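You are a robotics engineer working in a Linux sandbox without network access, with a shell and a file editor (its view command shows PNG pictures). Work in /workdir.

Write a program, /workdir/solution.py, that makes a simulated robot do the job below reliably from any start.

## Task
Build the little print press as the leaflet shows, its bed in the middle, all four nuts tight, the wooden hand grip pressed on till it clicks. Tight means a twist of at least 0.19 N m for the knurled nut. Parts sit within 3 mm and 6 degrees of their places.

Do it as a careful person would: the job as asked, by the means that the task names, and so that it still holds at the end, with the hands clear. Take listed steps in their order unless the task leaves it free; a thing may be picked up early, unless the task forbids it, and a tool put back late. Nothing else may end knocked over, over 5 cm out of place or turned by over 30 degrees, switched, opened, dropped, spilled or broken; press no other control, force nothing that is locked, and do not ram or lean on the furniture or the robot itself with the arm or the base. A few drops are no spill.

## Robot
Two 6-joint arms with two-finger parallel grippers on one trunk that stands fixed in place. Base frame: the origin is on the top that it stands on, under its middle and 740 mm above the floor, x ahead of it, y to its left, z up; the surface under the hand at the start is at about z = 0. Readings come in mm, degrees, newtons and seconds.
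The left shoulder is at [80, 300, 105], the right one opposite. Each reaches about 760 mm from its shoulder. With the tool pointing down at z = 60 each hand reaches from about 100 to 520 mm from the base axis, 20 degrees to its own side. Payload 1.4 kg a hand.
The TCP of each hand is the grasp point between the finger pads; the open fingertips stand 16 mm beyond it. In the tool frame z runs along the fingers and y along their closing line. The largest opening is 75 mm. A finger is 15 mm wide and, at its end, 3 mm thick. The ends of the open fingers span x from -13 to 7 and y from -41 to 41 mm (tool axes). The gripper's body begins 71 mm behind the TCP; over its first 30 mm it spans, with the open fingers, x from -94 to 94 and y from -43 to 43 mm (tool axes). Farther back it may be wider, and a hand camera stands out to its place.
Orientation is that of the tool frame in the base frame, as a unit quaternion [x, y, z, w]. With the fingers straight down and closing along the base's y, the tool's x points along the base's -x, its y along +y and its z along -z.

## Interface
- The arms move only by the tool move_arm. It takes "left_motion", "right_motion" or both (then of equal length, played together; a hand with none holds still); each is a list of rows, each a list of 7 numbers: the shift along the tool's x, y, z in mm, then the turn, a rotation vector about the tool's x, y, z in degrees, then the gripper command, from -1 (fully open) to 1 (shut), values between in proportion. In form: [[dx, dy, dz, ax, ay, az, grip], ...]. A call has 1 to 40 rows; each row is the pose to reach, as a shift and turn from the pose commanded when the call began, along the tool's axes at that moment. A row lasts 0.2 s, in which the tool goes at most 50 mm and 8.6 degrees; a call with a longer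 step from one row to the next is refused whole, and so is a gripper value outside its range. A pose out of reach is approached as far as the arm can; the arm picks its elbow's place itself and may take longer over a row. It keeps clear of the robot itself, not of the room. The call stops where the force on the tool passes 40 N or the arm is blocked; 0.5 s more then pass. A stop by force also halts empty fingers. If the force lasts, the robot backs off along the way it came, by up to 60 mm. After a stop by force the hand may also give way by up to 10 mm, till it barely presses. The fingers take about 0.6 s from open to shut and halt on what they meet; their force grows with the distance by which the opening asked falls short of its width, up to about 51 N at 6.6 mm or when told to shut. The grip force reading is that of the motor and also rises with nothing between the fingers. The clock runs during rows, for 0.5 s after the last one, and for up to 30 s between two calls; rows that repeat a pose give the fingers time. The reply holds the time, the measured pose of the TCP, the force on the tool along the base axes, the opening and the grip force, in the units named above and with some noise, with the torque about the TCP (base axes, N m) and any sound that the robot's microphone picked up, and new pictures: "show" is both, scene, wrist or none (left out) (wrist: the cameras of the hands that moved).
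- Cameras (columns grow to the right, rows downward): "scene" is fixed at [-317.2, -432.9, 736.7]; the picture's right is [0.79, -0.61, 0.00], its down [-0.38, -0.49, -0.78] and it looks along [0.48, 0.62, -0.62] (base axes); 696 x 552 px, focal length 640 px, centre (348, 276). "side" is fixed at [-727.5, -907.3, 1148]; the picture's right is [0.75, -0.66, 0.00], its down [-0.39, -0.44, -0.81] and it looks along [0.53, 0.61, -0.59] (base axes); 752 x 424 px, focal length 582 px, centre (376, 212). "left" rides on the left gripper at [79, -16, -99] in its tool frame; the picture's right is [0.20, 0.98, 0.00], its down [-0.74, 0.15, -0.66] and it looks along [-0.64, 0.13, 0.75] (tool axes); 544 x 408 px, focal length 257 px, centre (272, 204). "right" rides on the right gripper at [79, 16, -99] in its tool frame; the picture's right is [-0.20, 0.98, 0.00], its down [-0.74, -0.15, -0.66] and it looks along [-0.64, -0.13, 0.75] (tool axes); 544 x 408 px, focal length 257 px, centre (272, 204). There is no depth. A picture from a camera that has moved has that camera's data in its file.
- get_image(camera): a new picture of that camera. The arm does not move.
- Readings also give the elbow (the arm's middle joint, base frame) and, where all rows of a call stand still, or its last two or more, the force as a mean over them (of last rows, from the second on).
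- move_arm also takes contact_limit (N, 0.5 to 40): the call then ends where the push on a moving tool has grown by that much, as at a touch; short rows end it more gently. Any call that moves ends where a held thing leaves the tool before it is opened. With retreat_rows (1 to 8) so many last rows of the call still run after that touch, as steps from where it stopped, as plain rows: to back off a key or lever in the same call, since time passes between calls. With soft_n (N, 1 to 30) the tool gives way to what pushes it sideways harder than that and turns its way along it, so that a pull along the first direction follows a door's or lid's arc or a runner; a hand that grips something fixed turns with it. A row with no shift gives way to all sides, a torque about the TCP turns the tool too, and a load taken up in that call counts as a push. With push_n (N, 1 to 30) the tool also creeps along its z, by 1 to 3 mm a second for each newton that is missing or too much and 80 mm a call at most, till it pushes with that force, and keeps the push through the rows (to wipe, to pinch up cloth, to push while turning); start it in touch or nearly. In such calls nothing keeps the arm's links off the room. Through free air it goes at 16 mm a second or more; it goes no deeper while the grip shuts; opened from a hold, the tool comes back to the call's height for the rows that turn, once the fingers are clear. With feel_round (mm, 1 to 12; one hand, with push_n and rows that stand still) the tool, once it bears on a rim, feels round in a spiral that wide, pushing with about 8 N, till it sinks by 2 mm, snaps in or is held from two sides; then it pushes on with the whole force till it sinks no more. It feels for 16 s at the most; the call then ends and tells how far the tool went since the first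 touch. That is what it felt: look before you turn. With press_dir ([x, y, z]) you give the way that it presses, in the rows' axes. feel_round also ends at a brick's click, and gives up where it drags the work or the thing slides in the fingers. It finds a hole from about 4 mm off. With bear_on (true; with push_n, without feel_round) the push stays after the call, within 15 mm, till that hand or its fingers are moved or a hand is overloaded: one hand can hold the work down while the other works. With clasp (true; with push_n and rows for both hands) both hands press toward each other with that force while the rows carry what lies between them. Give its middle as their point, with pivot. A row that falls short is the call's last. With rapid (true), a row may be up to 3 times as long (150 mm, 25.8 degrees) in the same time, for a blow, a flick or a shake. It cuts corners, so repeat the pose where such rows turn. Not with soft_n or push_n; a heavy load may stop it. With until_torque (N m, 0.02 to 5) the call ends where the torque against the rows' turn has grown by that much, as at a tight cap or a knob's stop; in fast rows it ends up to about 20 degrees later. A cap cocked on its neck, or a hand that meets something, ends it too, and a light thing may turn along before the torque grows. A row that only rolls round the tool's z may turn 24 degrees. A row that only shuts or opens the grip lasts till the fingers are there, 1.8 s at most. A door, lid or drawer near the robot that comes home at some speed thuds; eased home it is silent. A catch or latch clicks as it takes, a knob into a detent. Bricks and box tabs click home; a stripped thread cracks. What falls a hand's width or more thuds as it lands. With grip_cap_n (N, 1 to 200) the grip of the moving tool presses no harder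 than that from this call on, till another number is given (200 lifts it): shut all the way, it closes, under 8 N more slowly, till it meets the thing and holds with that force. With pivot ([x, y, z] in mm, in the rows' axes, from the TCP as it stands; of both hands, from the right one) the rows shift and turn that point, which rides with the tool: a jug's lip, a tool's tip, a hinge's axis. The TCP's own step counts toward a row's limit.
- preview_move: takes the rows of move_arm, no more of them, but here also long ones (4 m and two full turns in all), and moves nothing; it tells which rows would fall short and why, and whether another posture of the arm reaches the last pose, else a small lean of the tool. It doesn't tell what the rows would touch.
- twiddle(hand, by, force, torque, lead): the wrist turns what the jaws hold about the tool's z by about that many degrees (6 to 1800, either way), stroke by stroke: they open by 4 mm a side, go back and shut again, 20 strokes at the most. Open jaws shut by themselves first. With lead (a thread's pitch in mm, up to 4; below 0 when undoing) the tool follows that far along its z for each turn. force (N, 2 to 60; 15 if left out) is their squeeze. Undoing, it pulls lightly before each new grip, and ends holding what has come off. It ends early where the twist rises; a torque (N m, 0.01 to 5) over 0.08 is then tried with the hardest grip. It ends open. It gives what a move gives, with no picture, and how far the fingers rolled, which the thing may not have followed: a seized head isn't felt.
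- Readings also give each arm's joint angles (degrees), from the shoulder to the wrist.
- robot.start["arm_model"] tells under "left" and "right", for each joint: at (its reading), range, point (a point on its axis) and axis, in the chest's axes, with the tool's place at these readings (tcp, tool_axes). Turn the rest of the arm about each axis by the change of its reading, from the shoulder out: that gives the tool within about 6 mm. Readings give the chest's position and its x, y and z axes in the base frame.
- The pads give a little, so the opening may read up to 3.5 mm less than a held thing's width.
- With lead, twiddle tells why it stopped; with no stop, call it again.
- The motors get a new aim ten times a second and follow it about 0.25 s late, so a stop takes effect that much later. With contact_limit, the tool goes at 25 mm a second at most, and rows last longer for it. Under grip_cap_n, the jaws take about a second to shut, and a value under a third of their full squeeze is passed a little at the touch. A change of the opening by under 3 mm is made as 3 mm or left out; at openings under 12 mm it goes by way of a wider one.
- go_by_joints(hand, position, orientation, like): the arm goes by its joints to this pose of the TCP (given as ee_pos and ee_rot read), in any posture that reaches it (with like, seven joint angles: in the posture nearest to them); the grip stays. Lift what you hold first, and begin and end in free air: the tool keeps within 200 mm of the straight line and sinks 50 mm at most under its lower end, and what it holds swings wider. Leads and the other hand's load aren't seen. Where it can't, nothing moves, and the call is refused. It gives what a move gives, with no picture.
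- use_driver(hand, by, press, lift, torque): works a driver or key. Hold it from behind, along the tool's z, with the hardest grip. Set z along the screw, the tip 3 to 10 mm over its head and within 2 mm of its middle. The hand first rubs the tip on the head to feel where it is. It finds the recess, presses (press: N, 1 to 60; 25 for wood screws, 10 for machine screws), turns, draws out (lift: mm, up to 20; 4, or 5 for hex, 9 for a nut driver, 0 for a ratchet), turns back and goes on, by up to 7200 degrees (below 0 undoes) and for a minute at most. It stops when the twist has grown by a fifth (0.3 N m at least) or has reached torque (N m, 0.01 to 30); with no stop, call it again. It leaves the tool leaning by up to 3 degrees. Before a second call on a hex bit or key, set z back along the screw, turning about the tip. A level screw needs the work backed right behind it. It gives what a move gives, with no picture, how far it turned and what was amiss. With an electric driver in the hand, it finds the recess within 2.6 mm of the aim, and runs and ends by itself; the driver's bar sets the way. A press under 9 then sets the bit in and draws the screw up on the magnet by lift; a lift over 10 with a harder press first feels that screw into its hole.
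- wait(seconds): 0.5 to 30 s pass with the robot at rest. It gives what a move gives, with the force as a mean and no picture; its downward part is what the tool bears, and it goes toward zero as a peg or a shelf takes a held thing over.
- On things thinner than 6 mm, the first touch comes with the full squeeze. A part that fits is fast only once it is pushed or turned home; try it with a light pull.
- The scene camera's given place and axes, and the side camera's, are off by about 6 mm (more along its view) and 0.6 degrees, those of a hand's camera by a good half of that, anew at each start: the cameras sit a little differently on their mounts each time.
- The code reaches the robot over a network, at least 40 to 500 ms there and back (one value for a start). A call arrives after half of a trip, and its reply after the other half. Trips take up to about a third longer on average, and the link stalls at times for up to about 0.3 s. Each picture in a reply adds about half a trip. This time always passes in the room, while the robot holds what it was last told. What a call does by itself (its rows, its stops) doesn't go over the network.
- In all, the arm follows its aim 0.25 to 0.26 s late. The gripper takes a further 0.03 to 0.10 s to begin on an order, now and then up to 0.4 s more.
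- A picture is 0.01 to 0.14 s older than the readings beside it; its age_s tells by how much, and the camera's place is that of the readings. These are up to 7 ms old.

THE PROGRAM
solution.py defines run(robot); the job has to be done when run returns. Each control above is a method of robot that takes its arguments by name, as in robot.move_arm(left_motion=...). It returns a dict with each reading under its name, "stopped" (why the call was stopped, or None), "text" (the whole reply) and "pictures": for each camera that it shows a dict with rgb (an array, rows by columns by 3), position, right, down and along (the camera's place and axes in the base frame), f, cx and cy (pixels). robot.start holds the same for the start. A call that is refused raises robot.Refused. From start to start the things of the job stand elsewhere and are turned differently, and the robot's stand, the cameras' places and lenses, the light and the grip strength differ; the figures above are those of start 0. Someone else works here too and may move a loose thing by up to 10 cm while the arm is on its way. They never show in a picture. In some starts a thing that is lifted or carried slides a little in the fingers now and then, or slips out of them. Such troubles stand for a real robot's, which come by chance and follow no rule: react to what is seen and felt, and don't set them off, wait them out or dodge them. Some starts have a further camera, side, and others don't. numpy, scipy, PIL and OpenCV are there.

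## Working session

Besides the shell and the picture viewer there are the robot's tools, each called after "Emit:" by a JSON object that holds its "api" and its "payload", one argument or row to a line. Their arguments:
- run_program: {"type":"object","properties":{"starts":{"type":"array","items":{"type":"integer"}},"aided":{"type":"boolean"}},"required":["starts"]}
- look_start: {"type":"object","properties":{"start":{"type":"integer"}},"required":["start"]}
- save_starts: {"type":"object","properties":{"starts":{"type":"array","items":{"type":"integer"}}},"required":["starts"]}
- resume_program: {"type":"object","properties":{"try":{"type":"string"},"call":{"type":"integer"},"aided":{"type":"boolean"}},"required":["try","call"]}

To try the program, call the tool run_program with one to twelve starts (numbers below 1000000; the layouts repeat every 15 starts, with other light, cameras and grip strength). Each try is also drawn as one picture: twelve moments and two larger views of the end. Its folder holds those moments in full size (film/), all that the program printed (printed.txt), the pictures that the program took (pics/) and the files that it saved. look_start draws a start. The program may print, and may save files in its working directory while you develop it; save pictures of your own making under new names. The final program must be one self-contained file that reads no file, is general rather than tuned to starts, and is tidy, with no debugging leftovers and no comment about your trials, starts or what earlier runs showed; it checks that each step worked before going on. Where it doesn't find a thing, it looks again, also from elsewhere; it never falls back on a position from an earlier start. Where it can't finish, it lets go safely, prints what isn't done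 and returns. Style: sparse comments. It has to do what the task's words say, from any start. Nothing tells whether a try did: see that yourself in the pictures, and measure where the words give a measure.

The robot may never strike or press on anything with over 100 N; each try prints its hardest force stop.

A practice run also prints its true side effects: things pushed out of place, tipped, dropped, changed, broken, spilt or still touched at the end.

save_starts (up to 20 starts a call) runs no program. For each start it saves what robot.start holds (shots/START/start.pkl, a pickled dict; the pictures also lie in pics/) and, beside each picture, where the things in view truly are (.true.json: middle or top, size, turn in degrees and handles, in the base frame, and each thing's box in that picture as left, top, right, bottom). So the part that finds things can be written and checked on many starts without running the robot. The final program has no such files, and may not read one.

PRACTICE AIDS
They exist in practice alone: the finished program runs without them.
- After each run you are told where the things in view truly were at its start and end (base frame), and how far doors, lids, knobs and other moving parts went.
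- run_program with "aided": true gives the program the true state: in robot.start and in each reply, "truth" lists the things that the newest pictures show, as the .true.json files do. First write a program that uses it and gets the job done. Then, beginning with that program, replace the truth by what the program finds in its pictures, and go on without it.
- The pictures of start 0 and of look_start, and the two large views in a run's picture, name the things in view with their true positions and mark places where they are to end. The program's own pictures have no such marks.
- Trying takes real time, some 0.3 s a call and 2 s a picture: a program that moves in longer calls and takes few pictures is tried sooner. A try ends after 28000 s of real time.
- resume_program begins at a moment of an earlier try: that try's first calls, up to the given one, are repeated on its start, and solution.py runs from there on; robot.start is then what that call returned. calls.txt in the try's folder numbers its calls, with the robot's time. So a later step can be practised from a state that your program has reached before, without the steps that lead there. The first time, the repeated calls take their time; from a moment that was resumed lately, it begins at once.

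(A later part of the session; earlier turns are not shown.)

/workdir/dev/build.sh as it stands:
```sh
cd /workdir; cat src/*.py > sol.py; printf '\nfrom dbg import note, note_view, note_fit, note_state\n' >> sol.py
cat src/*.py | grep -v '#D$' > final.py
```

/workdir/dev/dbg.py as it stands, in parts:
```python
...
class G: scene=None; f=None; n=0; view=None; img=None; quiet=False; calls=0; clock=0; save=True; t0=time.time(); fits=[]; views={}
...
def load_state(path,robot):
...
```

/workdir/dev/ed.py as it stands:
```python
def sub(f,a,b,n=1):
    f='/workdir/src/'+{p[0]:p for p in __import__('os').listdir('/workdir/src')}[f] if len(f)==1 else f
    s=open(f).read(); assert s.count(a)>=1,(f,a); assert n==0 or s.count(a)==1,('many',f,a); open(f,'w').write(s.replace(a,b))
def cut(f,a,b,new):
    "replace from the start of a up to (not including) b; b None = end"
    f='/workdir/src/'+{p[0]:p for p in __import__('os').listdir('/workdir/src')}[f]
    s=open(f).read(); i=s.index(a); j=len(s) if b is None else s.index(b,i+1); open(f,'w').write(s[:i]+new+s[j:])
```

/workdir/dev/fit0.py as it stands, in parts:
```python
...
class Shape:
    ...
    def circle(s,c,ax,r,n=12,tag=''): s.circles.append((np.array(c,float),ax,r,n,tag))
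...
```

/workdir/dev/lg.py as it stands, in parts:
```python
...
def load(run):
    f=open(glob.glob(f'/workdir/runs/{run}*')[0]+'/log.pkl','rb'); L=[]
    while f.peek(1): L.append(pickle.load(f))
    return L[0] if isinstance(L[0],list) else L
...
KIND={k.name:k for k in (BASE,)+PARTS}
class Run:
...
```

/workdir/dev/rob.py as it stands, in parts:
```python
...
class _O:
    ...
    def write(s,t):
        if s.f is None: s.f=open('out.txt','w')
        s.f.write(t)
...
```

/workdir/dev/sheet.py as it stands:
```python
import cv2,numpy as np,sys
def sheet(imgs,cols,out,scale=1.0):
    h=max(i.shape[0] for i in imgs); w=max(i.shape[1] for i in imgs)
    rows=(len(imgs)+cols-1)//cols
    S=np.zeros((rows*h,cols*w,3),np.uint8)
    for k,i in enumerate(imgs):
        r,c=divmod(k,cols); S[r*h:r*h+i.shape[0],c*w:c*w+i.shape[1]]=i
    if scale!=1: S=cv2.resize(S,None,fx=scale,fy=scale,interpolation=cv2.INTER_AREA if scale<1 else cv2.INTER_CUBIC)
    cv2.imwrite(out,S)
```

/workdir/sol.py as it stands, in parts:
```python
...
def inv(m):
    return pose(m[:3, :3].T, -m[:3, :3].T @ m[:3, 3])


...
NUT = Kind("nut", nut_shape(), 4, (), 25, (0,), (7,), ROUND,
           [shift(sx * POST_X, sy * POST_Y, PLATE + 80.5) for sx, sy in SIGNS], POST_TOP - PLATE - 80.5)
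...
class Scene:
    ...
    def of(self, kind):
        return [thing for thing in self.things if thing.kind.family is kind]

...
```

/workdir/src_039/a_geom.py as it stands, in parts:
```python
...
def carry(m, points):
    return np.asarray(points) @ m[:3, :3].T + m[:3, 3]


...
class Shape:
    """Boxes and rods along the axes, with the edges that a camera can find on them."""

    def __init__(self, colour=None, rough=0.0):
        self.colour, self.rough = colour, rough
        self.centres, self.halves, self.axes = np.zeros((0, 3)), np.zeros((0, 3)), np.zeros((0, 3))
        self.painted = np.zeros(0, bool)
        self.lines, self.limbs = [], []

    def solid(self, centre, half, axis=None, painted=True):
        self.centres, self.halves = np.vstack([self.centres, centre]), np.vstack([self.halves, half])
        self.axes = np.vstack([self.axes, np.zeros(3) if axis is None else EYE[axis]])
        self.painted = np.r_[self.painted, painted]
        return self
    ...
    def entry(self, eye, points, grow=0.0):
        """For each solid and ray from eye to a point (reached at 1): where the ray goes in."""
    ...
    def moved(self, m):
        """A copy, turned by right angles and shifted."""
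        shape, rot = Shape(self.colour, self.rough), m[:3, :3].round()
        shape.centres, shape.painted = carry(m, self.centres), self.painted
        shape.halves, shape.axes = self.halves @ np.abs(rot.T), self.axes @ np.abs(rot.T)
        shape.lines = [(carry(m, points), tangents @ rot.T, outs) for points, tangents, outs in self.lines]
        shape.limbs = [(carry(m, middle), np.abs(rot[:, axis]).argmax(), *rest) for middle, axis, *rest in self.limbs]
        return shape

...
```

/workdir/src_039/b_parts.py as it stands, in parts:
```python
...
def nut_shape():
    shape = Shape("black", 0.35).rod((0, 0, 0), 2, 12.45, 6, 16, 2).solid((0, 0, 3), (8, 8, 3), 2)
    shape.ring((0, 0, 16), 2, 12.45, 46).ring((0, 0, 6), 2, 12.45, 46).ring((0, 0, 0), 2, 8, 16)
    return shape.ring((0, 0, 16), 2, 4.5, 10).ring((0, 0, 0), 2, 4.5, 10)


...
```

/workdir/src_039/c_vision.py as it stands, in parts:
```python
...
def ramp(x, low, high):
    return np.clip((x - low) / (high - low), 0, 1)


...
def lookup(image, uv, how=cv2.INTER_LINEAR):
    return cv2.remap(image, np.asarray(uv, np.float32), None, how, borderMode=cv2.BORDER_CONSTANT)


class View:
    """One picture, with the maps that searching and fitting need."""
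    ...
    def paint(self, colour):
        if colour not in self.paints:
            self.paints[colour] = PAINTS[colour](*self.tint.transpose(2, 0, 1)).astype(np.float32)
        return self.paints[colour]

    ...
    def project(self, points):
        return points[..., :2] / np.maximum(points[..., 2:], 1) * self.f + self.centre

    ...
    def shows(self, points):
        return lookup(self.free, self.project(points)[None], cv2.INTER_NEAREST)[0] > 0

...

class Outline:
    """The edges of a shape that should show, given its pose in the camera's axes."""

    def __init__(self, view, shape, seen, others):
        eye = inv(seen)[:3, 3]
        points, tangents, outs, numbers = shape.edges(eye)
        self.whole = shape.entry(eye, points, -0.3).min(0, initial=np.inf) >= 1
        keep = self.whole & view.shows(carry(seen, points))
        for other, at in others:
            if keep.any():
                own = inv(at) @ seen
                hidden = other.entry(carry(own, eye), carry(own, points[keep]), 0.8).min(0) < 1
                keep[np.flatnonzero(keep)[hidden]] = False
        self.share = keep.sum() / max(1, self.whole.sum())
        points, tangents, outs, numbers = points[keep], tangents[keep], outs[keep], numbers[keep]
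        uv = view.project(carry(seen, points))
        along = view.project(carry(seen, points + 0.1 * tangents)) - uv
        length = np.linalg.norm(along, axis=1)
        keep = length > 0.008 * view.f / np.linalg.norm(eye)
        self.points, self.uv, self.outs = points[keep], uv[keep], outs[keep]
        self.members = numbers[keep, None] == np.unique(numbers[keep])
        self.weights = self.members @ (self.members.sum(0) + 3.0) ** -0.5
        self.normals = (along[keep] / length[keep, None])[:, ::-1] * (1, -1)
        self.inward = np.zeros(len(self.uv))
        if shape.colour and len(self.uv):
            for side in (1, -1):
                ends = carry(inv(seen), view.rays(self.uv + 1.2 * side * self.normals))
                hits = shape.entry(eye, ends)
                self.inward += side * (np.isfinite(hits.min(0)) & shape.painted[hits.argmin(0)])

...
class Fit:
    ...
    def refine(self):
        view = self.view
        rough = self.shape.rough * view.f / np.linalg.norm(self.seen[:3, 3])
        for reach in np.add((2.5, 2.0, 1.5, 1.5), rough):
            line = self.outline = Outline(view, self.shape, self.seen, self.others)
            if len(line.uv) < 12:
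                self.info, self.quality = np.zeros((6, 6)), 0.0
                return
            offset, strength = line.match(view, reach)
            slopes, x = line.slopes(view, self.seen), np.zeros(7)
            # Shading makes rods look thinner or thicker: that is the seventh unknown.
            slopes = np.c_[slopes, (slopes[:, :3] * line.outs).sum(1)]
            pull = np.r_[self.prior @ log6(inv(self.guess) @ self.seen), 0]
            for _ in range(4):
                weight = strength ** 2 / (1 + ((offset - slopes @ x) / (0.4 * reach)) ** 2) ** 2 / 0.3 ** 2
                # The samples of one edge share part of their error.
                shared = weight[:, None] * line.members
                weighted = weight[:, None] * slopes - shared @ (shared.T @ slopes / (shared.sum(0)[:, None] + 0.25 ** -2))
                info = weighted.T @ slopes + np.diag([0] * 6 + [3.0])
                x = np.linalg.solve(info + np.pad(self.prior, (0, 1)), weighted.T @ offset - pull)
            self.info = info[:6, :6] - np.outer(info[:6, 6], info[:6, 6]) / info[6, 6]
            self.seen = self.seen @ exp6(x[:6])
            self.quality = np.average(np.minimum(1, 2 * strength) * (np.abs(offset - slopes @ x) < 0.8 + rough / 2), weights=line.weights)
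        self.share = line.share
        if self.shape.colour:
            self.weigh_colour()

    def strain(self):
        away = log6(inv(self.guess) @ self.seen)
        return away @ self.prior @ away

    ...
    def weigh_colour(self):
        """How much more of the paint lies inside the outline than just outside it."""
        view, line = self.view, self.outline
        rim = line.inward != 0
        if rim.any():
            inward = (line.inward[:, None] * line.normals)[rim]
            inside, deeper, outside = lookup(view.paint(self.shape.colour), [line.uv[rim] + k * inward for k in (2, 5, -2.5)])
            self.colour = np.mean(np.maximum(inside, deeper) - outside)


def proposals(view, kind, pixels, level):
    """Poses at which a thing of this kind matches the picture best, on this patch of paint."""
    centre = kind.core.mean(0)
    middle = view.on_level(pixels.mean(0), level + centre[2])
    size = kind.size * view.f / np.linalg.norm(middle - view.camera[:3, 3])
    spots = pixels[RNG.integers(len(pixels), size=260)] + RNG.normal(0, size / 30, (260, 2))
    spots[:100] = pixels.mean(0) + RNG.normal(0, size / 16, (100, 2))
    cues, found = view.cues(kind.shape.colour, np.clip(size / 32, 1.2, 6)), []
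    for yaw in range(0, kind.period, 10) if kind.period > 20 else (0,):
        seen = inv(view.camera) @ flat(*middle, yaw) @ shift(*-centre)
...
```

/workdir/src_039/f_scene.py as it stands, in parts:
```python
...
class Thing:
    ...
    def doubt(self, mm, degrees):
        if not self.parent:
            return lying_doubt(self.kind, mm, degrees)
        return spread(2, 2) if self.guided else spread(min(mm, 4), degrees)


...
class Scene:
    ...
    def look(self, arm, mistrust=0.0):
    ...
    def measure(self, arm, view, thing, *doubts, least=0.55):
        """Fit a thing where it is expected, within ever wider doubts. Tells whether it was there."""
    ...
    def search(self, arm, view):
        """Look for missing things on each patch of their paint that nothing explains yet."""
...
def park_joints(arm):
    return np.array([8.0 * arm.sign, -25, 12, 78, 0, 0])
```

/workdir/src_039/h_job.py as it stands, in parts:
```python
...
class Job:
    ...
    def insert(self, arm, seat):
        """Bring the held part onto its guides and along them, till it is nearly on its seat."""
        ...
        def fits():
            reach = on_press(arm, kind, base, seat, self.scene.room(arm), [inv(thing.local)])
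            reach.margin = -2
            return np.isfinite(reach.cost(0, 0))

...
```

```bash
cd /workdir; sh dev/build.sh; sed -i '1i import sys; sys.path.insert(0,"/workdir/dev")' /tmp/fill.py; (python /tmp/fill.py '039_*' /tmp/f1.pkl 2>&1 | tail -3) & python /tmp/fill.py '03[58]_*' /tmp/f2.pkl; wait; python - <<'EOF'
import pickle,numpy as np
rows=pickle.load(open('/tmp/f1.pkl','rb'))+pickle.load(open('/tmp/f2.pkl','rb'))
for k in sorted({r[2] for r in rows}):
    for nm,f in(('held',lambda r:r[4]),('table',lambda r:not r[4] and r[5]<23 and not(k.startswith('short') and r[5]>8)),('press',lambda r:not r[4] and r[5]>=23)):
        R=[r for r in rows if r[2]==k and f(r) and r[3]>.7 and np.isfinite(r[6])]
        if R: print(k[:12].ljust(12),nm.ljust(5),len(R),'fill',np.percentile([r[6] for r in R],[1,5,20,50]).round(2),'brass',np.percentile([r[7] for r in R],[50,90,97,99.5]).round(2) if k in('nut','hand grip') else '')
print([(r[0][4:],r[1],round(r[3],2),r[4],round(r[5]),round(float(r[6]),2),round(float(r[7]),2)) for r in rows if r[2]=='nut' and (r[7]>.08 or r[6]<.45)])
EOF
```

```text
bed          held  84 fill [0.42 0.53 0.62 0.78] brass 
bed          table 154 fill [0.84 0.88 0.95 0.99] brass 
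bed          press 213 fill [0.32 0.72 0.91 0.99] brass 
brass roller held  78 fill [0.89 0.97 1.   1.  ] brass 
brass roller table 264 fill [0.41 0.56 0.75 0.98] brass 
brass roller press 112 fill [0.39 0.43 0.58 0.74] brass 
hand grip    held  114 fill [0.33 0.86 0.93 0.98] brass [0.03 0.33 0.45 0.48]
hand grip    press 205 fill [0.51 0.6  0.75 0.93] brass [0.04 0.23 0.35 0.4 ]
lino block   held  81 fill [0.   0.   0.1  0.24] brass 
lino block   table 135 fill [0.27 0.48 0.72 0.97] brass 
lino block   press 26 fill [0.59 0.65 0.77 0.84] brass 
nut          held  382 fill [0.23 0.36 0.78 0.92] brass [0.   0.   0.03 0.09]
nut          table 371 fill [0.38 0.68 0.81 0.9 ] brass [0.   0.01 0.03 0.05]
nut          press 932 fill [0.62 0.79 0.94 0.97] brass [0. 0. 0. 0.]
short bearin held  20 fill [0.14 0.18 0.94 1.  ] brass 
short bearin table 71 fill [0.26 0.35 0.72 0.99] brass 
steel roller held  108 fill [0.03 0.06 0.12 0.19] brass 
steel roller table 144 fill [0.4  0.53 0.63 0.76] brass 
steel roller press 39 fill [0.49 0.72 0.79 0.9 ] brass 
tall bearing held  22 fill [0.4  0.57 0.89 0.95] brass 
tall bearing table 143 fill [0.02 0.42 0.79 1.  ] brass 
tall bearing press 13 fill [0.99 1.   1.   1.  ] brass 
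white guide  held  208 fill [0.   0.02 0.07 0.23] brass 
white guide  table 296 fill [0.19 0.51 0.96 1.  ] brass 
white guide  press 59 fill [0.84 0.98 1.   1.  ] brass 
yoke         held  154 fill [0.   0.32 0.54 0.94] brass 
yoke         table 306 fill [0.02 0.09 0.67 0.99] brass 
yoke         press 449 fill [0.62 0.88 0.99 1.  ] brass 
[('start120', 163, np.float64(0.81), False, -3, 0.41, 0.0), ('start120', 164, np.float64(0.77), True, 120, 0.26, 0.0), ('start120', 165, np.float64(0.85), True, 112, 0.22, 0.0), ('start120', 166, np.float64(0.87), True, 113, 0.26, 0.0), ('start120', 167, np.float64(0.74), True, 114, 0.23, 0.0), ('start120', 168, np.float64(0.77), True, 116, 0.27, 0.0), ('start120', 169, np.float64(0.81), True, 115, 0.22, 0.0), ('start120', 170, np.float64(0.85), True, 112, 0.24, 0.0), ('start120', 171, np.float64(0.77), True, 104, 0.28, 0.0), ('start121', 140, np.float64(0.88), True, 128, 0.76, 0.12), ('start122', 124, np.float64(0.4), False, 22, 0.0, 0.0), ('start124', 6, np.float64(0.72), False, 0, 0.3, 0.0), ('start124', 56, np.float64(0.75), False, 0, 0.42, 0.0), ('start132', 139, np.float64(0.91), True, 127, 0.63, 0.16), ('start133', 154, np.float64(0.82), True, 129, 0.41, 0.0), ('start133', 156, np.float64(0.9), True, 113, 0.4, 0.0), ('start133', 169, np.float64(0.83), True, 130, 0.27, 0.0), ('start133', 170, np.float64(0.86), True, 114, 0.21, 0.0), ('start133', 171, np.float64(0.86), True, 114, 0.26, 0.0), ('start133', 172, np.float64(0.86), True, 112, 0.26, 0.0), ('start133', 173, np.float64(0.88), True, 111, 0.3, 0.0), ('start134', 127, np.float64(0.82), False, 3, 0.42, 0.0), ('start105', 131, np.float64(0.87), False, -3, 0.3, 0.0), ('start105', 135, np.float64(0.81), True, 103, 0.4, 0.0), ('start108', 65, np.float64(0.94), False, 0, 0.39, 0.0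), ('start108', 141, np.float64(0.96), False, 1, 0.35, 0.0), ('start111', 34, np.float64(0.39), False, 2, 0.0, 0.0), ('start111', 43, np.float64(0.82), False, 1, 0.33, 0.0), ('start111', 140, np.float64(0.96), True, 128, 0.34, 0.0), ('start111', 141, np.float64(0.95), True, 114, 0.43, 0.0), ('start111', 142, np.float64(0.88), True, 102, 0.37, 0.0), ('start111', 218, np.float64(0.92), False, 88, 0.11, 0.0), ('start111', 219, np.float64(0.89), False, 89, 0.29, 0.0), ('start111', 222, np.float64(0.86), False, 89, 0.21, 0.0), ('start113', 115, np.float64(0.39), False, -2, 0.0, 0.01), ('start113', 116, np.float64(0.45), False, 1, 0.0, 0.0), ('start113', 143, np.float64(0.95), True, 123, 0.74, 0.09), ('start115', 141, np.float64(0.75), True, 126, 0.23, 0.0), ('start115', 142, np.float64(0.89), True, 113, 0.25, 0.0), ('start115', 143, np.float64(0.85), True, 114, 0.26, 0.0), ('start115', 144, np.float64(0.82), True, 113, 0.21, 0.0), ('start115', 145, np.float64(0.86), True, 113, 0.36, 0.0), ('start115', 146, np.float64(0.92), True, 102, 0.23, 0.0)]
```

```bash
cd /workdir; ls runs/039_start123/pics | grep png | sort -n | tail -22 | tr '\n' ' '; ls runs/039_start123/states | sort -n | tail -9 | tr '\n' ' '; grep "view 14[01] " runs/039_start123/out.txt; sed -n 560,603p runs/039_start123/out.txt | cut -c1-150 | grep -v "anew.* q 0.[0-6]"
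```

```text
889_left.png 898_left.png 918_left.png 940_left.png 948_right.png 955_left.png 960_left.png 968_left.png 971_left.png 981_left.png 984_left.png 993_left.png 998_left.png 1002_left.png 1011_left.png 1019_left.png 1026_right.png 1030_right.png 1036_left.png 1042_right.png 1048_left.png 1052_left.png 772.pkl 802.pkl 883.pkl 890.pkl 939.pkl 960.pkl 970.pkl 982.pkl 992.pkl [883 1298] view 140 left tcp [279.96  66.59 142.95] gap 37.40 q [-48.  11.  -3.  75.  -6.  41.]
[890 1344] view 141 right tcp [205.79  83.26  83.08] gap 75.00 q [ 87.  26.   1.  58. -29. -95.]
[530 756]    learn nut d [2.55 0.37 1.65] [ 0.69 -0.39  0.08] strain 0.8
[535 760] view 97 left tcp [168.15 -40.33  46.04] gap 38.50 q [-75.  21.   7.  59.  -7.  64.]
[535 760]    measure nut q 0.94 c 0.64 s 1.00 [166.1 -42.8   1.9] yaw 0.0 far 157
[535 760]    learn nut d [1.2  0.8  1.89] [0.55 0.19 0.13] strain 0.6
[537 763] GRIP nut gap 24.80 off [0.05 0.63 0.01]
[540 768] SOUND ['heard: thud']
[540 768]   stop left stopped in row 12 (left hand): the held thing left the tool; the commanded pose is now the measured one [ 0.  -1.4 -0.1] []
[540 768] no way left False [-63.19  12.83  -3.02  69.65  -2.71  34.6 ] [-46.94  13.57  -7.28  75.98   0.21  -3.13]
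[540 768] TROUBLE the nut has slipped
[549 781] view 98 right tcp [299.96 -45.53 180.14] gap 74.80 q [27.  1. 13. 57. 32. 82.]
[549 781]    measure press base q 0.83 c 0.77 s 0.50 [326.   32.4  -0.4] yaw -3.6 far 324
[549 781]    learn press base d [-2.16  0.16 -0.4 ] [-0.22  0.19  0.19] strain 0.5
[549 781]    anew* nut q 0.72 c 0.60 s 1.00 [322.8  10.5  66. ] yaw -67.0 far 256
[549 781]    anew* nut q 0.81 c 0.67 s 1.00 [313.6   2.   99.2] yaw 84.9 far 220
[549 781]    anew* nut q 0.81 c 0.80 s 1.00 [311.8   3.6  97.4] yaw 86.3 far 222
[549 781]    anew nut q 0.88 c 0.65 s 1.00 [245.1  81.6   0. ] yaw 0.0 far 334
[549 781]    anew nut q 0.94 c 0.66 s 1.00 [244.6  84.5  -0. ] yaw 0.0 far 335
[549 781]    anew nut q 0.74 c 0.58 s 1.00 [246.   77.8   0.6] yaw 106.0 far 332
[549 781]    anew nut q 0.76 c 0.76 s 0.21 [268.5  81.8  -0.7] yaw 175.5 far 334
[549 781]    anew nut q 0.81 c 0.59 s 1.00 [244.1  85.8  -3.6] yaw -76.7 far 339
[549 781]    learn nut d [-0.    0.02 -0.04] [ 0.61 -0.33  0.  ] strain 0.1
[549 781] found nut [244.53  84.44  -0.  ] 0.01 tumbled 
[549 781]    anew* nut q 0.72 c 0.47 s 1.00 [337.  -14.  121.4] yaw 176.3 far 204
[549 781]    anew* nut q 0.81 c 0.26 s 1.00 [341.8  -7.  106.8] yaw -3.0 far 220
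[549 781]    anew* nut q 0.87 c 0.31 s 1.00 [338.5 -14.1 117.4] yaw -3.6 far 208
[549 781] PLAN nut left cost 0.11 from [ 161.85 -148.19    0.  ] to [381.5   57.22  94.18] grip [-2.59  0.   24.4 ] 15.00 True 0 0
```

```bash
cd /workdir; cat > /tmp/e2.py <<'EOF'
import sys; sys.path.insert(0,'/workdir/dev')
from ed import *
sub('a','''    """Boxes and rods along the axes, with the edges that a camera can find on them."""

    def __init__(self, colour=None, rough=0.0):
        self.colour, self.rough = colour, rough
''','''    """Boxes and rods along the axes, with the edges that a camera can find on them. trim is a second paint."""

    def __init__(self, colour=None, rough=0.0, trim=None):
        self.colour, self.rough, self.trim = colour, rough, trim
''')
sub('a','Shape(self.colour, self.rough), m','Shape(self.colour, self.rough, self.trim), m')
sub('b','Shape("black", 0.35).rod','Shape("black", 0.35, "brass").rod')
sub('c','''class Outline:
''','''def unhidden(view, seen, points, keep, others):
    """Which of the kept points show in a picture; seen is the pose of their axes in the camera's."""
    eye, keep = inv(seen)[:3, 3], keep & view.shows(carry(seen, points))
    for other, at in others:
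        if keep.any():
            own = inv(at) @ seen
            hidden = other.entry(carry(own, eye), carry(own, points[keep]), 0.8).min(0) < 1
            keep[np.flatnonzero(keep)[hidden]] = False
    return keep


class Outline:
''')
cut('c','        keep = self.whole & view.shows(carry(seen, points))','        self.share = keep.sum()','''        keep = unhidden(view, seen, points, self.whole, others)
''')
sub('c','''            self.weigh_colour()

''','''            self.weigh_colour()
        if self.shape.trim:
            self.weigh_body()

''')
sub('c','''            self.colour = np.mean(np.maximum(inside, deeper) - outside)
''','''            self.colour = np.mean(np.maximum(inside, deeper) - outside)

    def weigh_body(self):
        """A match counts for less where the main solid lacks its own paint or shows that of the trim."""
        view, shape = self.view, self.shape
        points = shape.centres[0] + shape.halves[0] * list(itertools.product(np.linspace(-0.6, 0.6, 5), repeat=3))
        points = points[unhidden(view, self.seen, points, shape.entry(inv(self.seen)[:3, 3], points).argmin(0) == 0, self.others)]
        if len(points) > 12:
            own, stray = (lookup(view.paint(c), view.project(carry(self.seen, points))[None]).mean() for c in (shape.colour, shape.trim))
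            self.body = own, stray  #D
            self.quality -= 0.35 * max(ramp(stray, 0.05, 0.25), ramp(-own, -0.18, -0.05))
''')
EOF
python /tmp/e2.py; sh dev/build.sh; cat > dev/frompics.py <<'EOF'
# replay views from pics/ when log.pkl is missing
import sys,json,glob,os; sys.path[:0]=['/workdir','/workdir/dev']
import dbg,sol; from sol import *
class Fake:
    def __init__(s,run): s.run=run
    def set(s,arm,n,gap):
        p=f'/workdir/runs/{s.run}/pics/{n}_{arm.side}'; d=json.load(open(p+'.json')); d['rgb']=cv2.imread(p+'.png')[:,:,::-1]; s.d=d; s.side=arm.side
        t=View(d).camera@inv(arm.seat); sd=arm.side
        s.r={sd+'_ee_pos':t[:3,3],sd+'_ee_rot':Rotation.from_matrix(t[:3,:3]).as_quat(),sd+'_finger_gap':gap,sd+'_moment':[0,0,0],sd+'_force':[0,0,0],'text':''}
    def wait(s,**k): return s.r
    def get_image(s,**k): return {'pictures':{s.side:s.d}}
def start(run,st):
    R=Fake(run); R.L=[0]; os.chdir('/workdir/v'); job=dbg.load_state(f'/workdir/runs/{run}/states/{st}.pkl',R)
    dbg.G.spy=R; dbg.G.f=sys.stdout
    nf=dbg.note_fit
    def note_fit(tag,kind,fit): nf(tag,kind,fit); hasattr(fit,'body') and fit.quality>.4 and print('        flips',kind.flips,'body',np.round(fit.body,2))
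    sol.note_fit=note_fit
    return R,job,job.scene
EOF
cat > /tmp/t1.py <<'EOF'
import sys; sys.path.insert(0,'/workdir/dev')
from frompics import *
R,job,sc=start('039_start123',883); L,Rt=sc.arms
nut=[t for t in sc.of(NUT) if not t.done][0]; print(nut.kind.flips,nut.at[:3,3])
L.read_q=park_joints(L)
R.set(Rt,948,75); v=sc.look(Rt); nut.sure=False; sc.search(Rt,v)
print([(t.kind.flips,t.at[:3,3].round(),t.sure) for t in sc.of(NUT) if not t.done])
R,job,sc=start('039_start123',890); L,Rt=sc.arms; nut=[t for t in sc.of(NUT) if not t.done][0];Rt.read_q=park_joints(Rt)
for n,g in((955,75),(960,39)):
    R.set(L,n,g); v=sc.look(L); print(sc.measure(L,v,nut,nut.doubt(4,4)))
EOF
python /tmp/t1.py | cut -c1-130 | grep -v "q 0.[0-5]. c\|q -0\|learn"
```

```text
2 [244.83  84.42  -0.  ]
[883 0] view 1 right tcp [206.51  84.43  83.3 ] gap 75 q [ 87.  26.   1.  59. -29. -95.]
        flips 1 body [0.87 0.  ]
        flips 1 body [0.89 0.  ]
        flips 1 body [0.91 0.  ]
        flips 1 body [1. 0.]
[883 0]    anew* nut q 0.75 c 0.80 s 0.61 [262.9  15.6  25.3] yaw 175.9 far 199
        flips 1 body [0.99 0.  ]
[883 0]    anew* nut q 0.71 c 0.77 s 0.67 [262.2  20.4  46.6] yaw 175.9 far 178
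        flips 1 body [0.88 0.  ]
        flips 1 body [0.73 0.  ]
        flips 1 body [0.88 0.  ]
[883 0]    anew* nut q 0.62 c 0.63 s 0.51 [267.3  11.9  14.6] yaw -4.0 far 211
        flips 1 body [0.74 0.  ]
[883 0]    anew nut q 0.95 c 0.89 s 1.00 [245.8  86.9   4.7] yaw -0.0 far 211
        flips 0 body [0.28 0.04]
[883 0]    anew nut q 0.91 c 0.81 s 1.00 [245.8  87.3   1.1] yaw 0.0 far 215
        flips 2 body [0.68 0.  ]
[883 0]    anew* nut q 0.92 c 0.89 s 1.00 [245.8  86.9   8.8] yaw -0.0 far 207
        flips 0 body [0.31 0.04]
[883 0]    anew* nut q 0.93 c 0.86 s 1.00 [245.7  87.    7. ] yaw 0.0 far 209
        flips 2 body [0.74 0.  ]
[883 0]    anew* nut q 0.91 c 0.88 s 1.00 [245.8  86.9  10.1] yaw -0.1 far 206
        flips 0 body [0.31 0.04]
[883 0]    anew* nut q 0.93 c 0.81 s 1.00 [245.3  86.8   3.1] yaw -0.1 far 213
        flips 2 body [0.72 0.  ]
[883 0]    anew* nut q 0.91 c 0.85 s 1.00 [245.5  86.9   6.1] yaw -0.0 far 210
        flips 2 body [0.72 0.  ]
[883 0]    anew* nut q 0.93 c 0.86 s 1.00 [245.8  86.8  11.9] yaw -0.1 far 204
        flips 0 body [0.32 0.04]
[883 0] found nut [245.74  86.32   0.01] -0.02  
        flips 1 body [0.96 0.  ]
[883 0]    anew* nut q 0.71 c 0.86 s 0.58 [270.   47.2  10. ] yaw 175.9 far 208
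        flips 1 body [1. 0.]
[883 0]    anew* nut q 0.74 c 0.77 s 0.95 [264.1  52.9  46.1] yaw 176.1 far 171
        flips 1 body [0.91 0.  ]
[883 0]    anew* nut q 0.74 c 0.74 s 0.97 [263.8  52.9  47.9] yaw 176.1 far 170
        flips 1 body [0.9 0. ]
[883 0]    anew* nut q 0.73 c 0.73 s 0.99 [263.9  54.3  48.2] yaw 176.0 far 169
        flips 1 body [0.9 0. ]
[883 0]    anew* nut q 0.60 c 0.55 s 1.00 [256.7  53.5  54.8] yaw -4.0 far 161
        flips 1 body [0.86 0.  ]
[883 0]    anew* nut q 0.67 c 0.55 s 0.67 [266.8  47.3  12.1] yaw -4.0 far 206
        flips 1 body [0.94 0.  ]
        flips 1 body [0.81 0.  ]
[(0, array([246.,  86.,   0.]), True)]
[890 0] view 2 left tcp [192.78  86.93  77.05] gap 75 q [-74. -12.  39.  52.  39. -71.]
[890 0]    measure nut q 0.68 c 0.32 s 1.00 [242.8  82.   -3.8] yaw -0.0 far 199
        flips 0 body [0.45 0.14]
True
[890 0] view 3 left tcp [222.49  82.49  41.86] gap 39 q [-68.  -8.  45.  36.  38. -64.]
        flips 0 body [0.24 0.13]
True
```

```bash
cd /workdir; cat > /tmp/fill2.py <<'EOF'
import sys; sys.path.insert(0,"/workdir/dev")
import os; os.environ['OMP_NUM_THREADS']='1'
from lg import *
def others(d): return [(KIND[nm[1]].shape if nm[0]=='shape' else KIND[nm[1]].stand,a) for nm,a in d['others'] if nm]
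def stats(v,shape,seen,oth):
    pts=shape.centres[0]+shape.halves[0]*list(itertools.product(np.linspace(-0.6, 0.6, 5), repeat=3))
    pts=pts[unhidden(v,seen,pts,shape.entry(inv(seen)[:3,3],pts).argmin(0)==0,oth)]
    if len(pts)<=12: return None
    return lookup(v.tint,v.project(carry(seen,pts))[None])[0]
if __name__=='__main__':
  rows=[]
  for r in sorted(glob.glob('/workdir/runs/'+sys.argv[1])):
    name=os.path.basename(r)
    if not os.path.exists(r+'/fits.pkl'): continue
    R=Run(name); vn=None
    for n,tag,k,q,seen,cam,d in R.kept:
        if tag=='measure' and d['own'] and q>.38 and k=='nut':
            if vn!=n: v=R.view(n); vn=n
            rows.append((name,n,k,q,d['held'],(cam@seen)[2,3],stats(v,NUT.shape,seen,others(d))))
  pickle.dump(rows,open(sys.argv[2],'wb'))
EOF
(python /tmp/fill2.py '039_*' /tmp/f1.pkl 2>&1 | tail -3) & python /tmp/fill2.py '03[58]_*' /tmp/f2.pkl; wait; cat > /tmp/t2.py <<'EOF'
import sys; sys.path[:0]=['/workdir/dev','/tmp']
from frompics import *
import pickle
def stats(v,shape,seen,oth):
    pts=shape.centres[0]+shape.halves[0]*list(itertools.product(np.linspace(-0.6, 0.6, 5), repeat=3))
    pts=pts[unhidden(v,seen,pts,shape.entry(inv(seen)[:3,3],pts).argmin(0)==0,oth)]
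    return lookup(v.tint,v.project(carry(seen,pts))[None])[0] if len(pts)>12 else None
def show(t): return np.percentile(t[:,1]-t[:,0],[10,25,50,75]).round(2)
rows=pickle.load(open('/tmp/f1.pkl','rb'))+pickle.load(open('/tmp/f2.pkl','rb'))
for lo,hi in((.05,.25),(.15,.35),(.2,.45)):
  for nm,f in(('held',lambda r:r[4]),('table',lambda r:not r[4] and r[5]<23),('press',lambda r:not r[4] and r[5]>=23)):
    R=[ramp(r[6][:,1]-r[6][:,0],lo,hi).mean() for r in rows if f(r) and r[3]>.7 and r[6] is not None]
    print(lo,nm,len(R),np.percentile(R,[0,.5,2,5,20,50]).round(2))
R,job,sc=start('039_start123',883); L,Rt=sc.arms; dbg.G.quiet=True
def nf(tag,kind,fit):
    t=stats(fit.view,fit.shape,fit.seen,fit.others)
    if fit.quality>.55 and kind.flips!=1 and t is not None: print(tag,kind.flips,round(fit.quality,2),show(t),[round(float(ramp(t[:,1]-t[:,0],lo,hi).mean()),2) for lo,hi in((.05,.25),(.15,.35),(.2,.45))])
sol.note_fit=nf
nut=[t for t in sc.of(NUT) if not t.done][0]; L.read_q=park_joints(L)
R.set(Rt,948,75); v=sc.look(Rt); nut.sure=False; sc.search(Rt,v)
R,job,sc=start('039_start123',890); sol.note_fit=nf; L,Rt=sc.arms; nut=[t for t in sc.of(NUT) if not t.done][0];Rt.read_q=park_joints(Rt)
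for n,g in((955,75),(960,39)):
    R.set(L,n,g); v=sc.look(L); print(sc.measure(L,v,nut,nut.doubt(4,4)))
EOF
python /tmp/t2.py
```

```text
0.05 held 382 [0.61 0.62 0.65 0.79 0.93 0.98]
0.05 table 371 [0.39 0.56 0.72 0.82 0.9  0.94]
0.05 press 932 [0.56 0.77 0.87 0.92 0.97 0.99]
0.15 held 382 [0.35 0.36 0.43 0.59 0.86 0.93]
0.15 table 371 [0.3  0.48 0.63 0.73 0.86 0.91]
0.15 press 932 [0.27 0.66 0.77 0.83 0.93 0.96]
0.2 held 382 [0.2  0.21 0.28 0.34 0.74 0.87]
0.2 table 371 [0.25 0.35 0.51 0.69 0.83 0.88]
0.2 press 932 [0.1  0.47 0.61 0.7  0.88 0.92]
anew 0 0.95 [-0.    0.39  0.47  0.55] [0.86, 0.84, 0.79]
anew 2 0.91 [0.38 0.5  0.57 0.6 ] [1.0, 1.0, 0.94]
anew* 0 0.92 [-0.03  0.38  0.47  0.55] [0.86, 0.84, 0.78]
anew* 2 0.93 [0.43 0.52 0.56 0.59] [1.0, 1.0, 0.97]
anew* 0 0.91 [0.01 0.37 0.47 0.55] [0.87, 0.84, 0.78]
anew* 2 0.93 [0.43 0.47 0.58 0.6 ] [1.0, 1.0, 0.96]
anew* 2 0.91 [0.43 0.46 0.57 0.59] [1.0, 1.0, 0.96]
anew* 0 0.93 [0.08 0.37 0.48 0.55] [0.87, 0.84, 0.78]
measure 0 0.68 [-0.55 -0.07  0.2   0.62] [0.52, 0.48, 0.44]
True
measure 0 0.56 [-0.61  0.06  0.17  0.29] [0.54, 0.32, 0.23]
True
```

```bash
cd /workdir; cat > /tmp/t3.py <<'EOF'
import sys; sys.path[:0]=['/workdir/dev','/tmp']
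from frompics import *
from sheet import sheet
R,job,sc=start('039_start123',883); L,Rt=sc.arms; dbg.G.quiet=True
ims=[]
def nf(tag,kind,f):
    if f.quality>.55 and kind.flips!=1 and tag!='anew*':
        v=f.view; uv=Outline(v,f.shape,f.seen,f.others).uv; c=uv.mean(0).astype(int); box=np.r_[c-32,c+32]
        im=(255*(v.rgb[box[1]:box[3],box[0]:box[2],::-1]/255.)**.7).astype('u1'); im=cv2.resize(im,None,fx=7,fy=7,interpolation=cv2.INTER_CUBIC)
        for q in uv: cv2.circle(im,tuple(np.int32((q-box[:2]+.5)*7)),2,(0,255,0),-1)
        ims.append(im[::-1,::-1].copy())
sol.note_fit=nf
nut=[t for t in sc.of(NUT) if not t.done][0]; L.read_q=park_joints(L)
R.set(Rt,948,75); v=sc.look(Rt); nut.sure=False; sc.search(Rt,v)
R,job,sc=start('039_start123',890); sol.note_fit=nf; L,Rt=sc.arms; nut=[t for t in sc.of(NUT) if not t.done][0];Rt.read_q=park_joints(Rt)
for n,g in((955,75),(960,39)):
    R.set(L,n,g); v=sc.look(L); print(sc.measure(L,v,nut,nut.doubt(4,4)))
sheet(ims,4,'/workdir/v/a.png',1)
EOF
python /tmp/t3.py
```

```text
True
True
```

View /workdir/v/a.png

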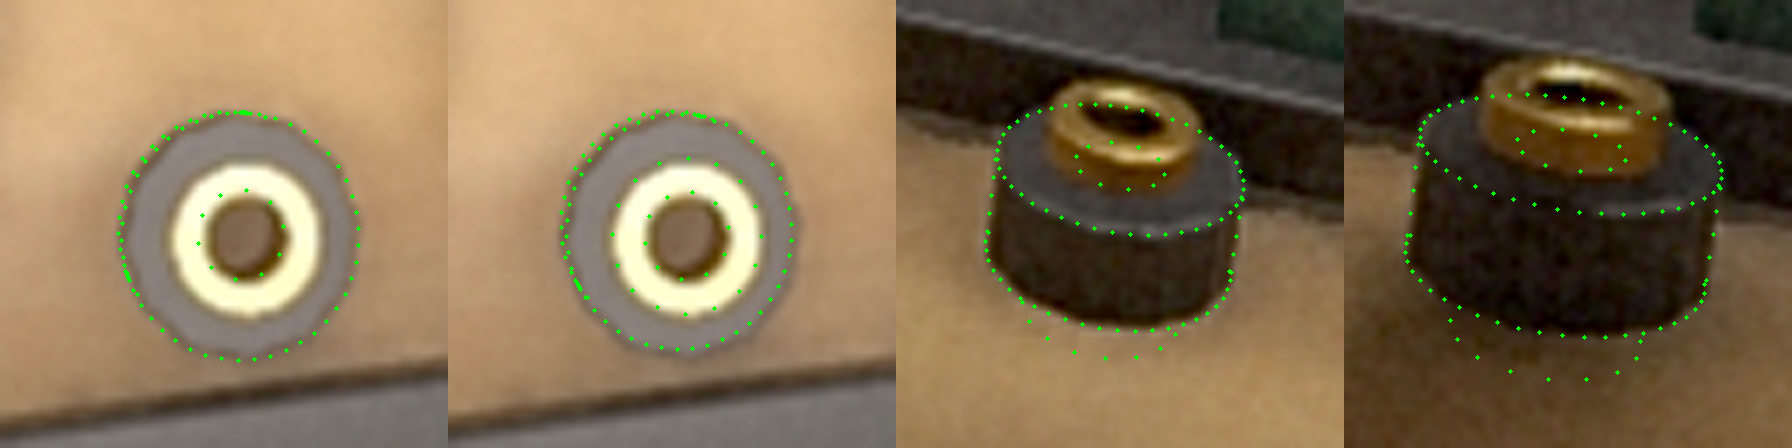

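```bash
cd /workdir; python - <<'EOF'
s=open('/tmp/fill2.py').read()
a=s.index('def stats'); b=s.index("if __name__")
new='''def stats(v,shape,seen,oth):
    a=np.radians(np.arange(0,360,22.5)); ring=np.c_[np.cos(a),np.sin(a),0*a]
    pts=np.vstack([ring*6.8+(0,0,16),ring*10.2+(0,0,16)]); eye=inv(seen)[:3,3]
    keep=unhidden(v,seen,pts,shape.entry(eye,pts,-.3).min(0)>=1,oth).reshape(2,-1).all(0)
    if keep.sum()<6: return None
    t=lookup(v.tint,v.project(carry(seen,pts)).reshape(2,-1,2))[:,keep]
    return np.linalg.norm(t[0]-t[1],axis=1),np.degrees(np.arcsin((eye[2]-16)/np.linalg.norm(eye))),np.linalg.norm(eye)
'''
open('/tmp/fill2.py','w').write(s[:a]+new+s[b:])
t=open('/tmp/t2.py').read()
a=t.index('def stats'); b=t.index('def show')
t=t[:a]+new+t[b:]
a=t.index('for lo,hi in((.05'); b=t.index('R,job,sc=')
t=t[:a]+'''for pc in (30,50):
  for nm,f in(('held',lambda r:r[4]),('table',lambda r:not r[4] and r[5]<23),('press',lambda r:not r[4] and r[5]>=23)):
    R=[np.percentile(r[6][0],pc) for r in rows if f(r) and r[3]>.7 and r[6] is not None]
    print(pc,nm,len(R),np.percentile(R,[50,80,95,98,99.5,100]).round(2))
print([(r[0][4:],r[1],round(float(r[3]),2),r[4],round(r[5]),round(float(np.median(r[6][0])),2),round(r[6][1]),round(r[6][2])) for r in rows if r[6] is not None and np.median(r[6][0])>.27])
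print('q press',np.percentile([r[3] for r in rows if not r[4] and r[5]>80],[0,.5,1,2,5,20]).round(2))
'''+t[b:]
t=t.replace("if fit.quality>.55 and kind.flips!=1 and t is not None: print(tag,kind.flips,round(fit.quality,2),show(t),[round(float(ramp(t[:,1]-t[:,0],lo,hi).mean()),2) for lo,hi in((.05,.25),(.15,.35),(.2,.45))])","if fit.quality>.55 and kind.flips==0 and t is not None: print(tag,kind.flips,round(fit.quality,2),np.percentile(t[0],[30,50]),t[1:])")
open('/tmp/t2.py','w').write(t)
EOF
(python /tmp/fill2.py '039_*' /tmp/f1.pkl 2>&1 | tail -3) & python /tmp/fill2.py '03[58]_*' /tmp/f2.pkl; wait; python /tmp/t2.py
```

```text
30 held 380 [0.09 0.13 0.17 0.22 0.26 0.29]
30 table 371 [0.03 0.06 0.08 0.1  0.12 0.17]
30 press 927 [0.05 0.07 0.1  0.12 0.15 0.22]
50 held 380 [0.15 0.21 0.28 0.34 0.38 0.5 ]
50 table 371 [0.06 0.09 0.14 0.18 0.2  0.24]
50 press 927 [0.07 0.1  0.15 0.17 0.2  0.29]
[('start121', 116, 0.9, True, 127, 0.32, 42, 151), ('start121', 128, 0.85, True, 130, 0.33, 35, 149), ('start125', 148, 0.86, True, 115, 0.27, 23, 146), ('start128', 124, 0.8, True, 128, 0.37, 36, 151), ('start128', 125, 0.9, True, 116, 0.31, 34, 149), ('start128', 126, 0.9, True, 104, 0.34, 33, 149), ('start133', 128, 0.89, True, 114, 0.32, 34, 151), ('start133', 139, 0.82, True, 129, 0.36, 23, 149), ('start133', 144, 0.79, True, 102, 0.27, 22, 148), ('start133', 155, 0.82, True, 114, 0.28, 22, 148), ('start133', 173, 0.88, True, 111, 0.28, 16, 144), ('start133', 174, 0.78, True, 103, 0.28, 18, 145), ('start96', 120, 0.9, False, 103, 0.29, 45, 153), ('start110', 144, 0.9, True, 38, 0.28, 40, 142), ('start111', 136, 0.9, True, 34, 0.28, 41, 155), ('start111', 154, 0.53, False, -5, 0.51, 55, 209), ('start111', 176, 0.51, False, -2, 0.32, 47, 206), ('start111', 177, 0.65, False, -5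, 0.3, 53, 212), ('start111', 205, 0.81, True, 107, 0.34, 34, 153), ('start111', 206, 0.77, True, 112, 0.5, 34, 153), ('start111', 207, 0.8, True, 96, 0.46, 34, 154), ('start114', 123, 0.7, True, 123, 0.32, 31, 139), ('start114', 124, 0.78, True, 114, 0.36, 31, 139), ('start114', 125, 0.71, True, 104, 0.32, 31, 139), ('start114', 135, 0.79, True, 123, 0.37, 31, 138), ('start114', 137, 0.8, True, 112, 0.33, 31, 138), ('start115', 145, 0.86, True, 113, 0.3, 29, 138)]
q press [0.69 0.71 0.74 0.75 0.8  0.86]
anew 0 0.95 [0.71 0.86] (np.float64(66.6772626481042), np.float64(211.09627697463674))
anew* 0 0.92 [0.62 0.82] (np.float64(66.96126344787763), np.float64(206.98980055957958))
anew* 0 0.91 [0.6  0.81] (np.float64(66.9600372629119), np.float64(205.69578530411218))
anew* 0 0.93 [0.58 0.79] (np.float64(66.96574836314721), np.float64(203.88322886679802))
measure 0 0.68 [0.33 0.43] (np.float64(27.233928751747126), np.float64(199.06298594522735))
True
measure 0 0.56 [0.57 0.65] (np.float64(20.114963727541337), np.float64(156.98887648057695))
True
```

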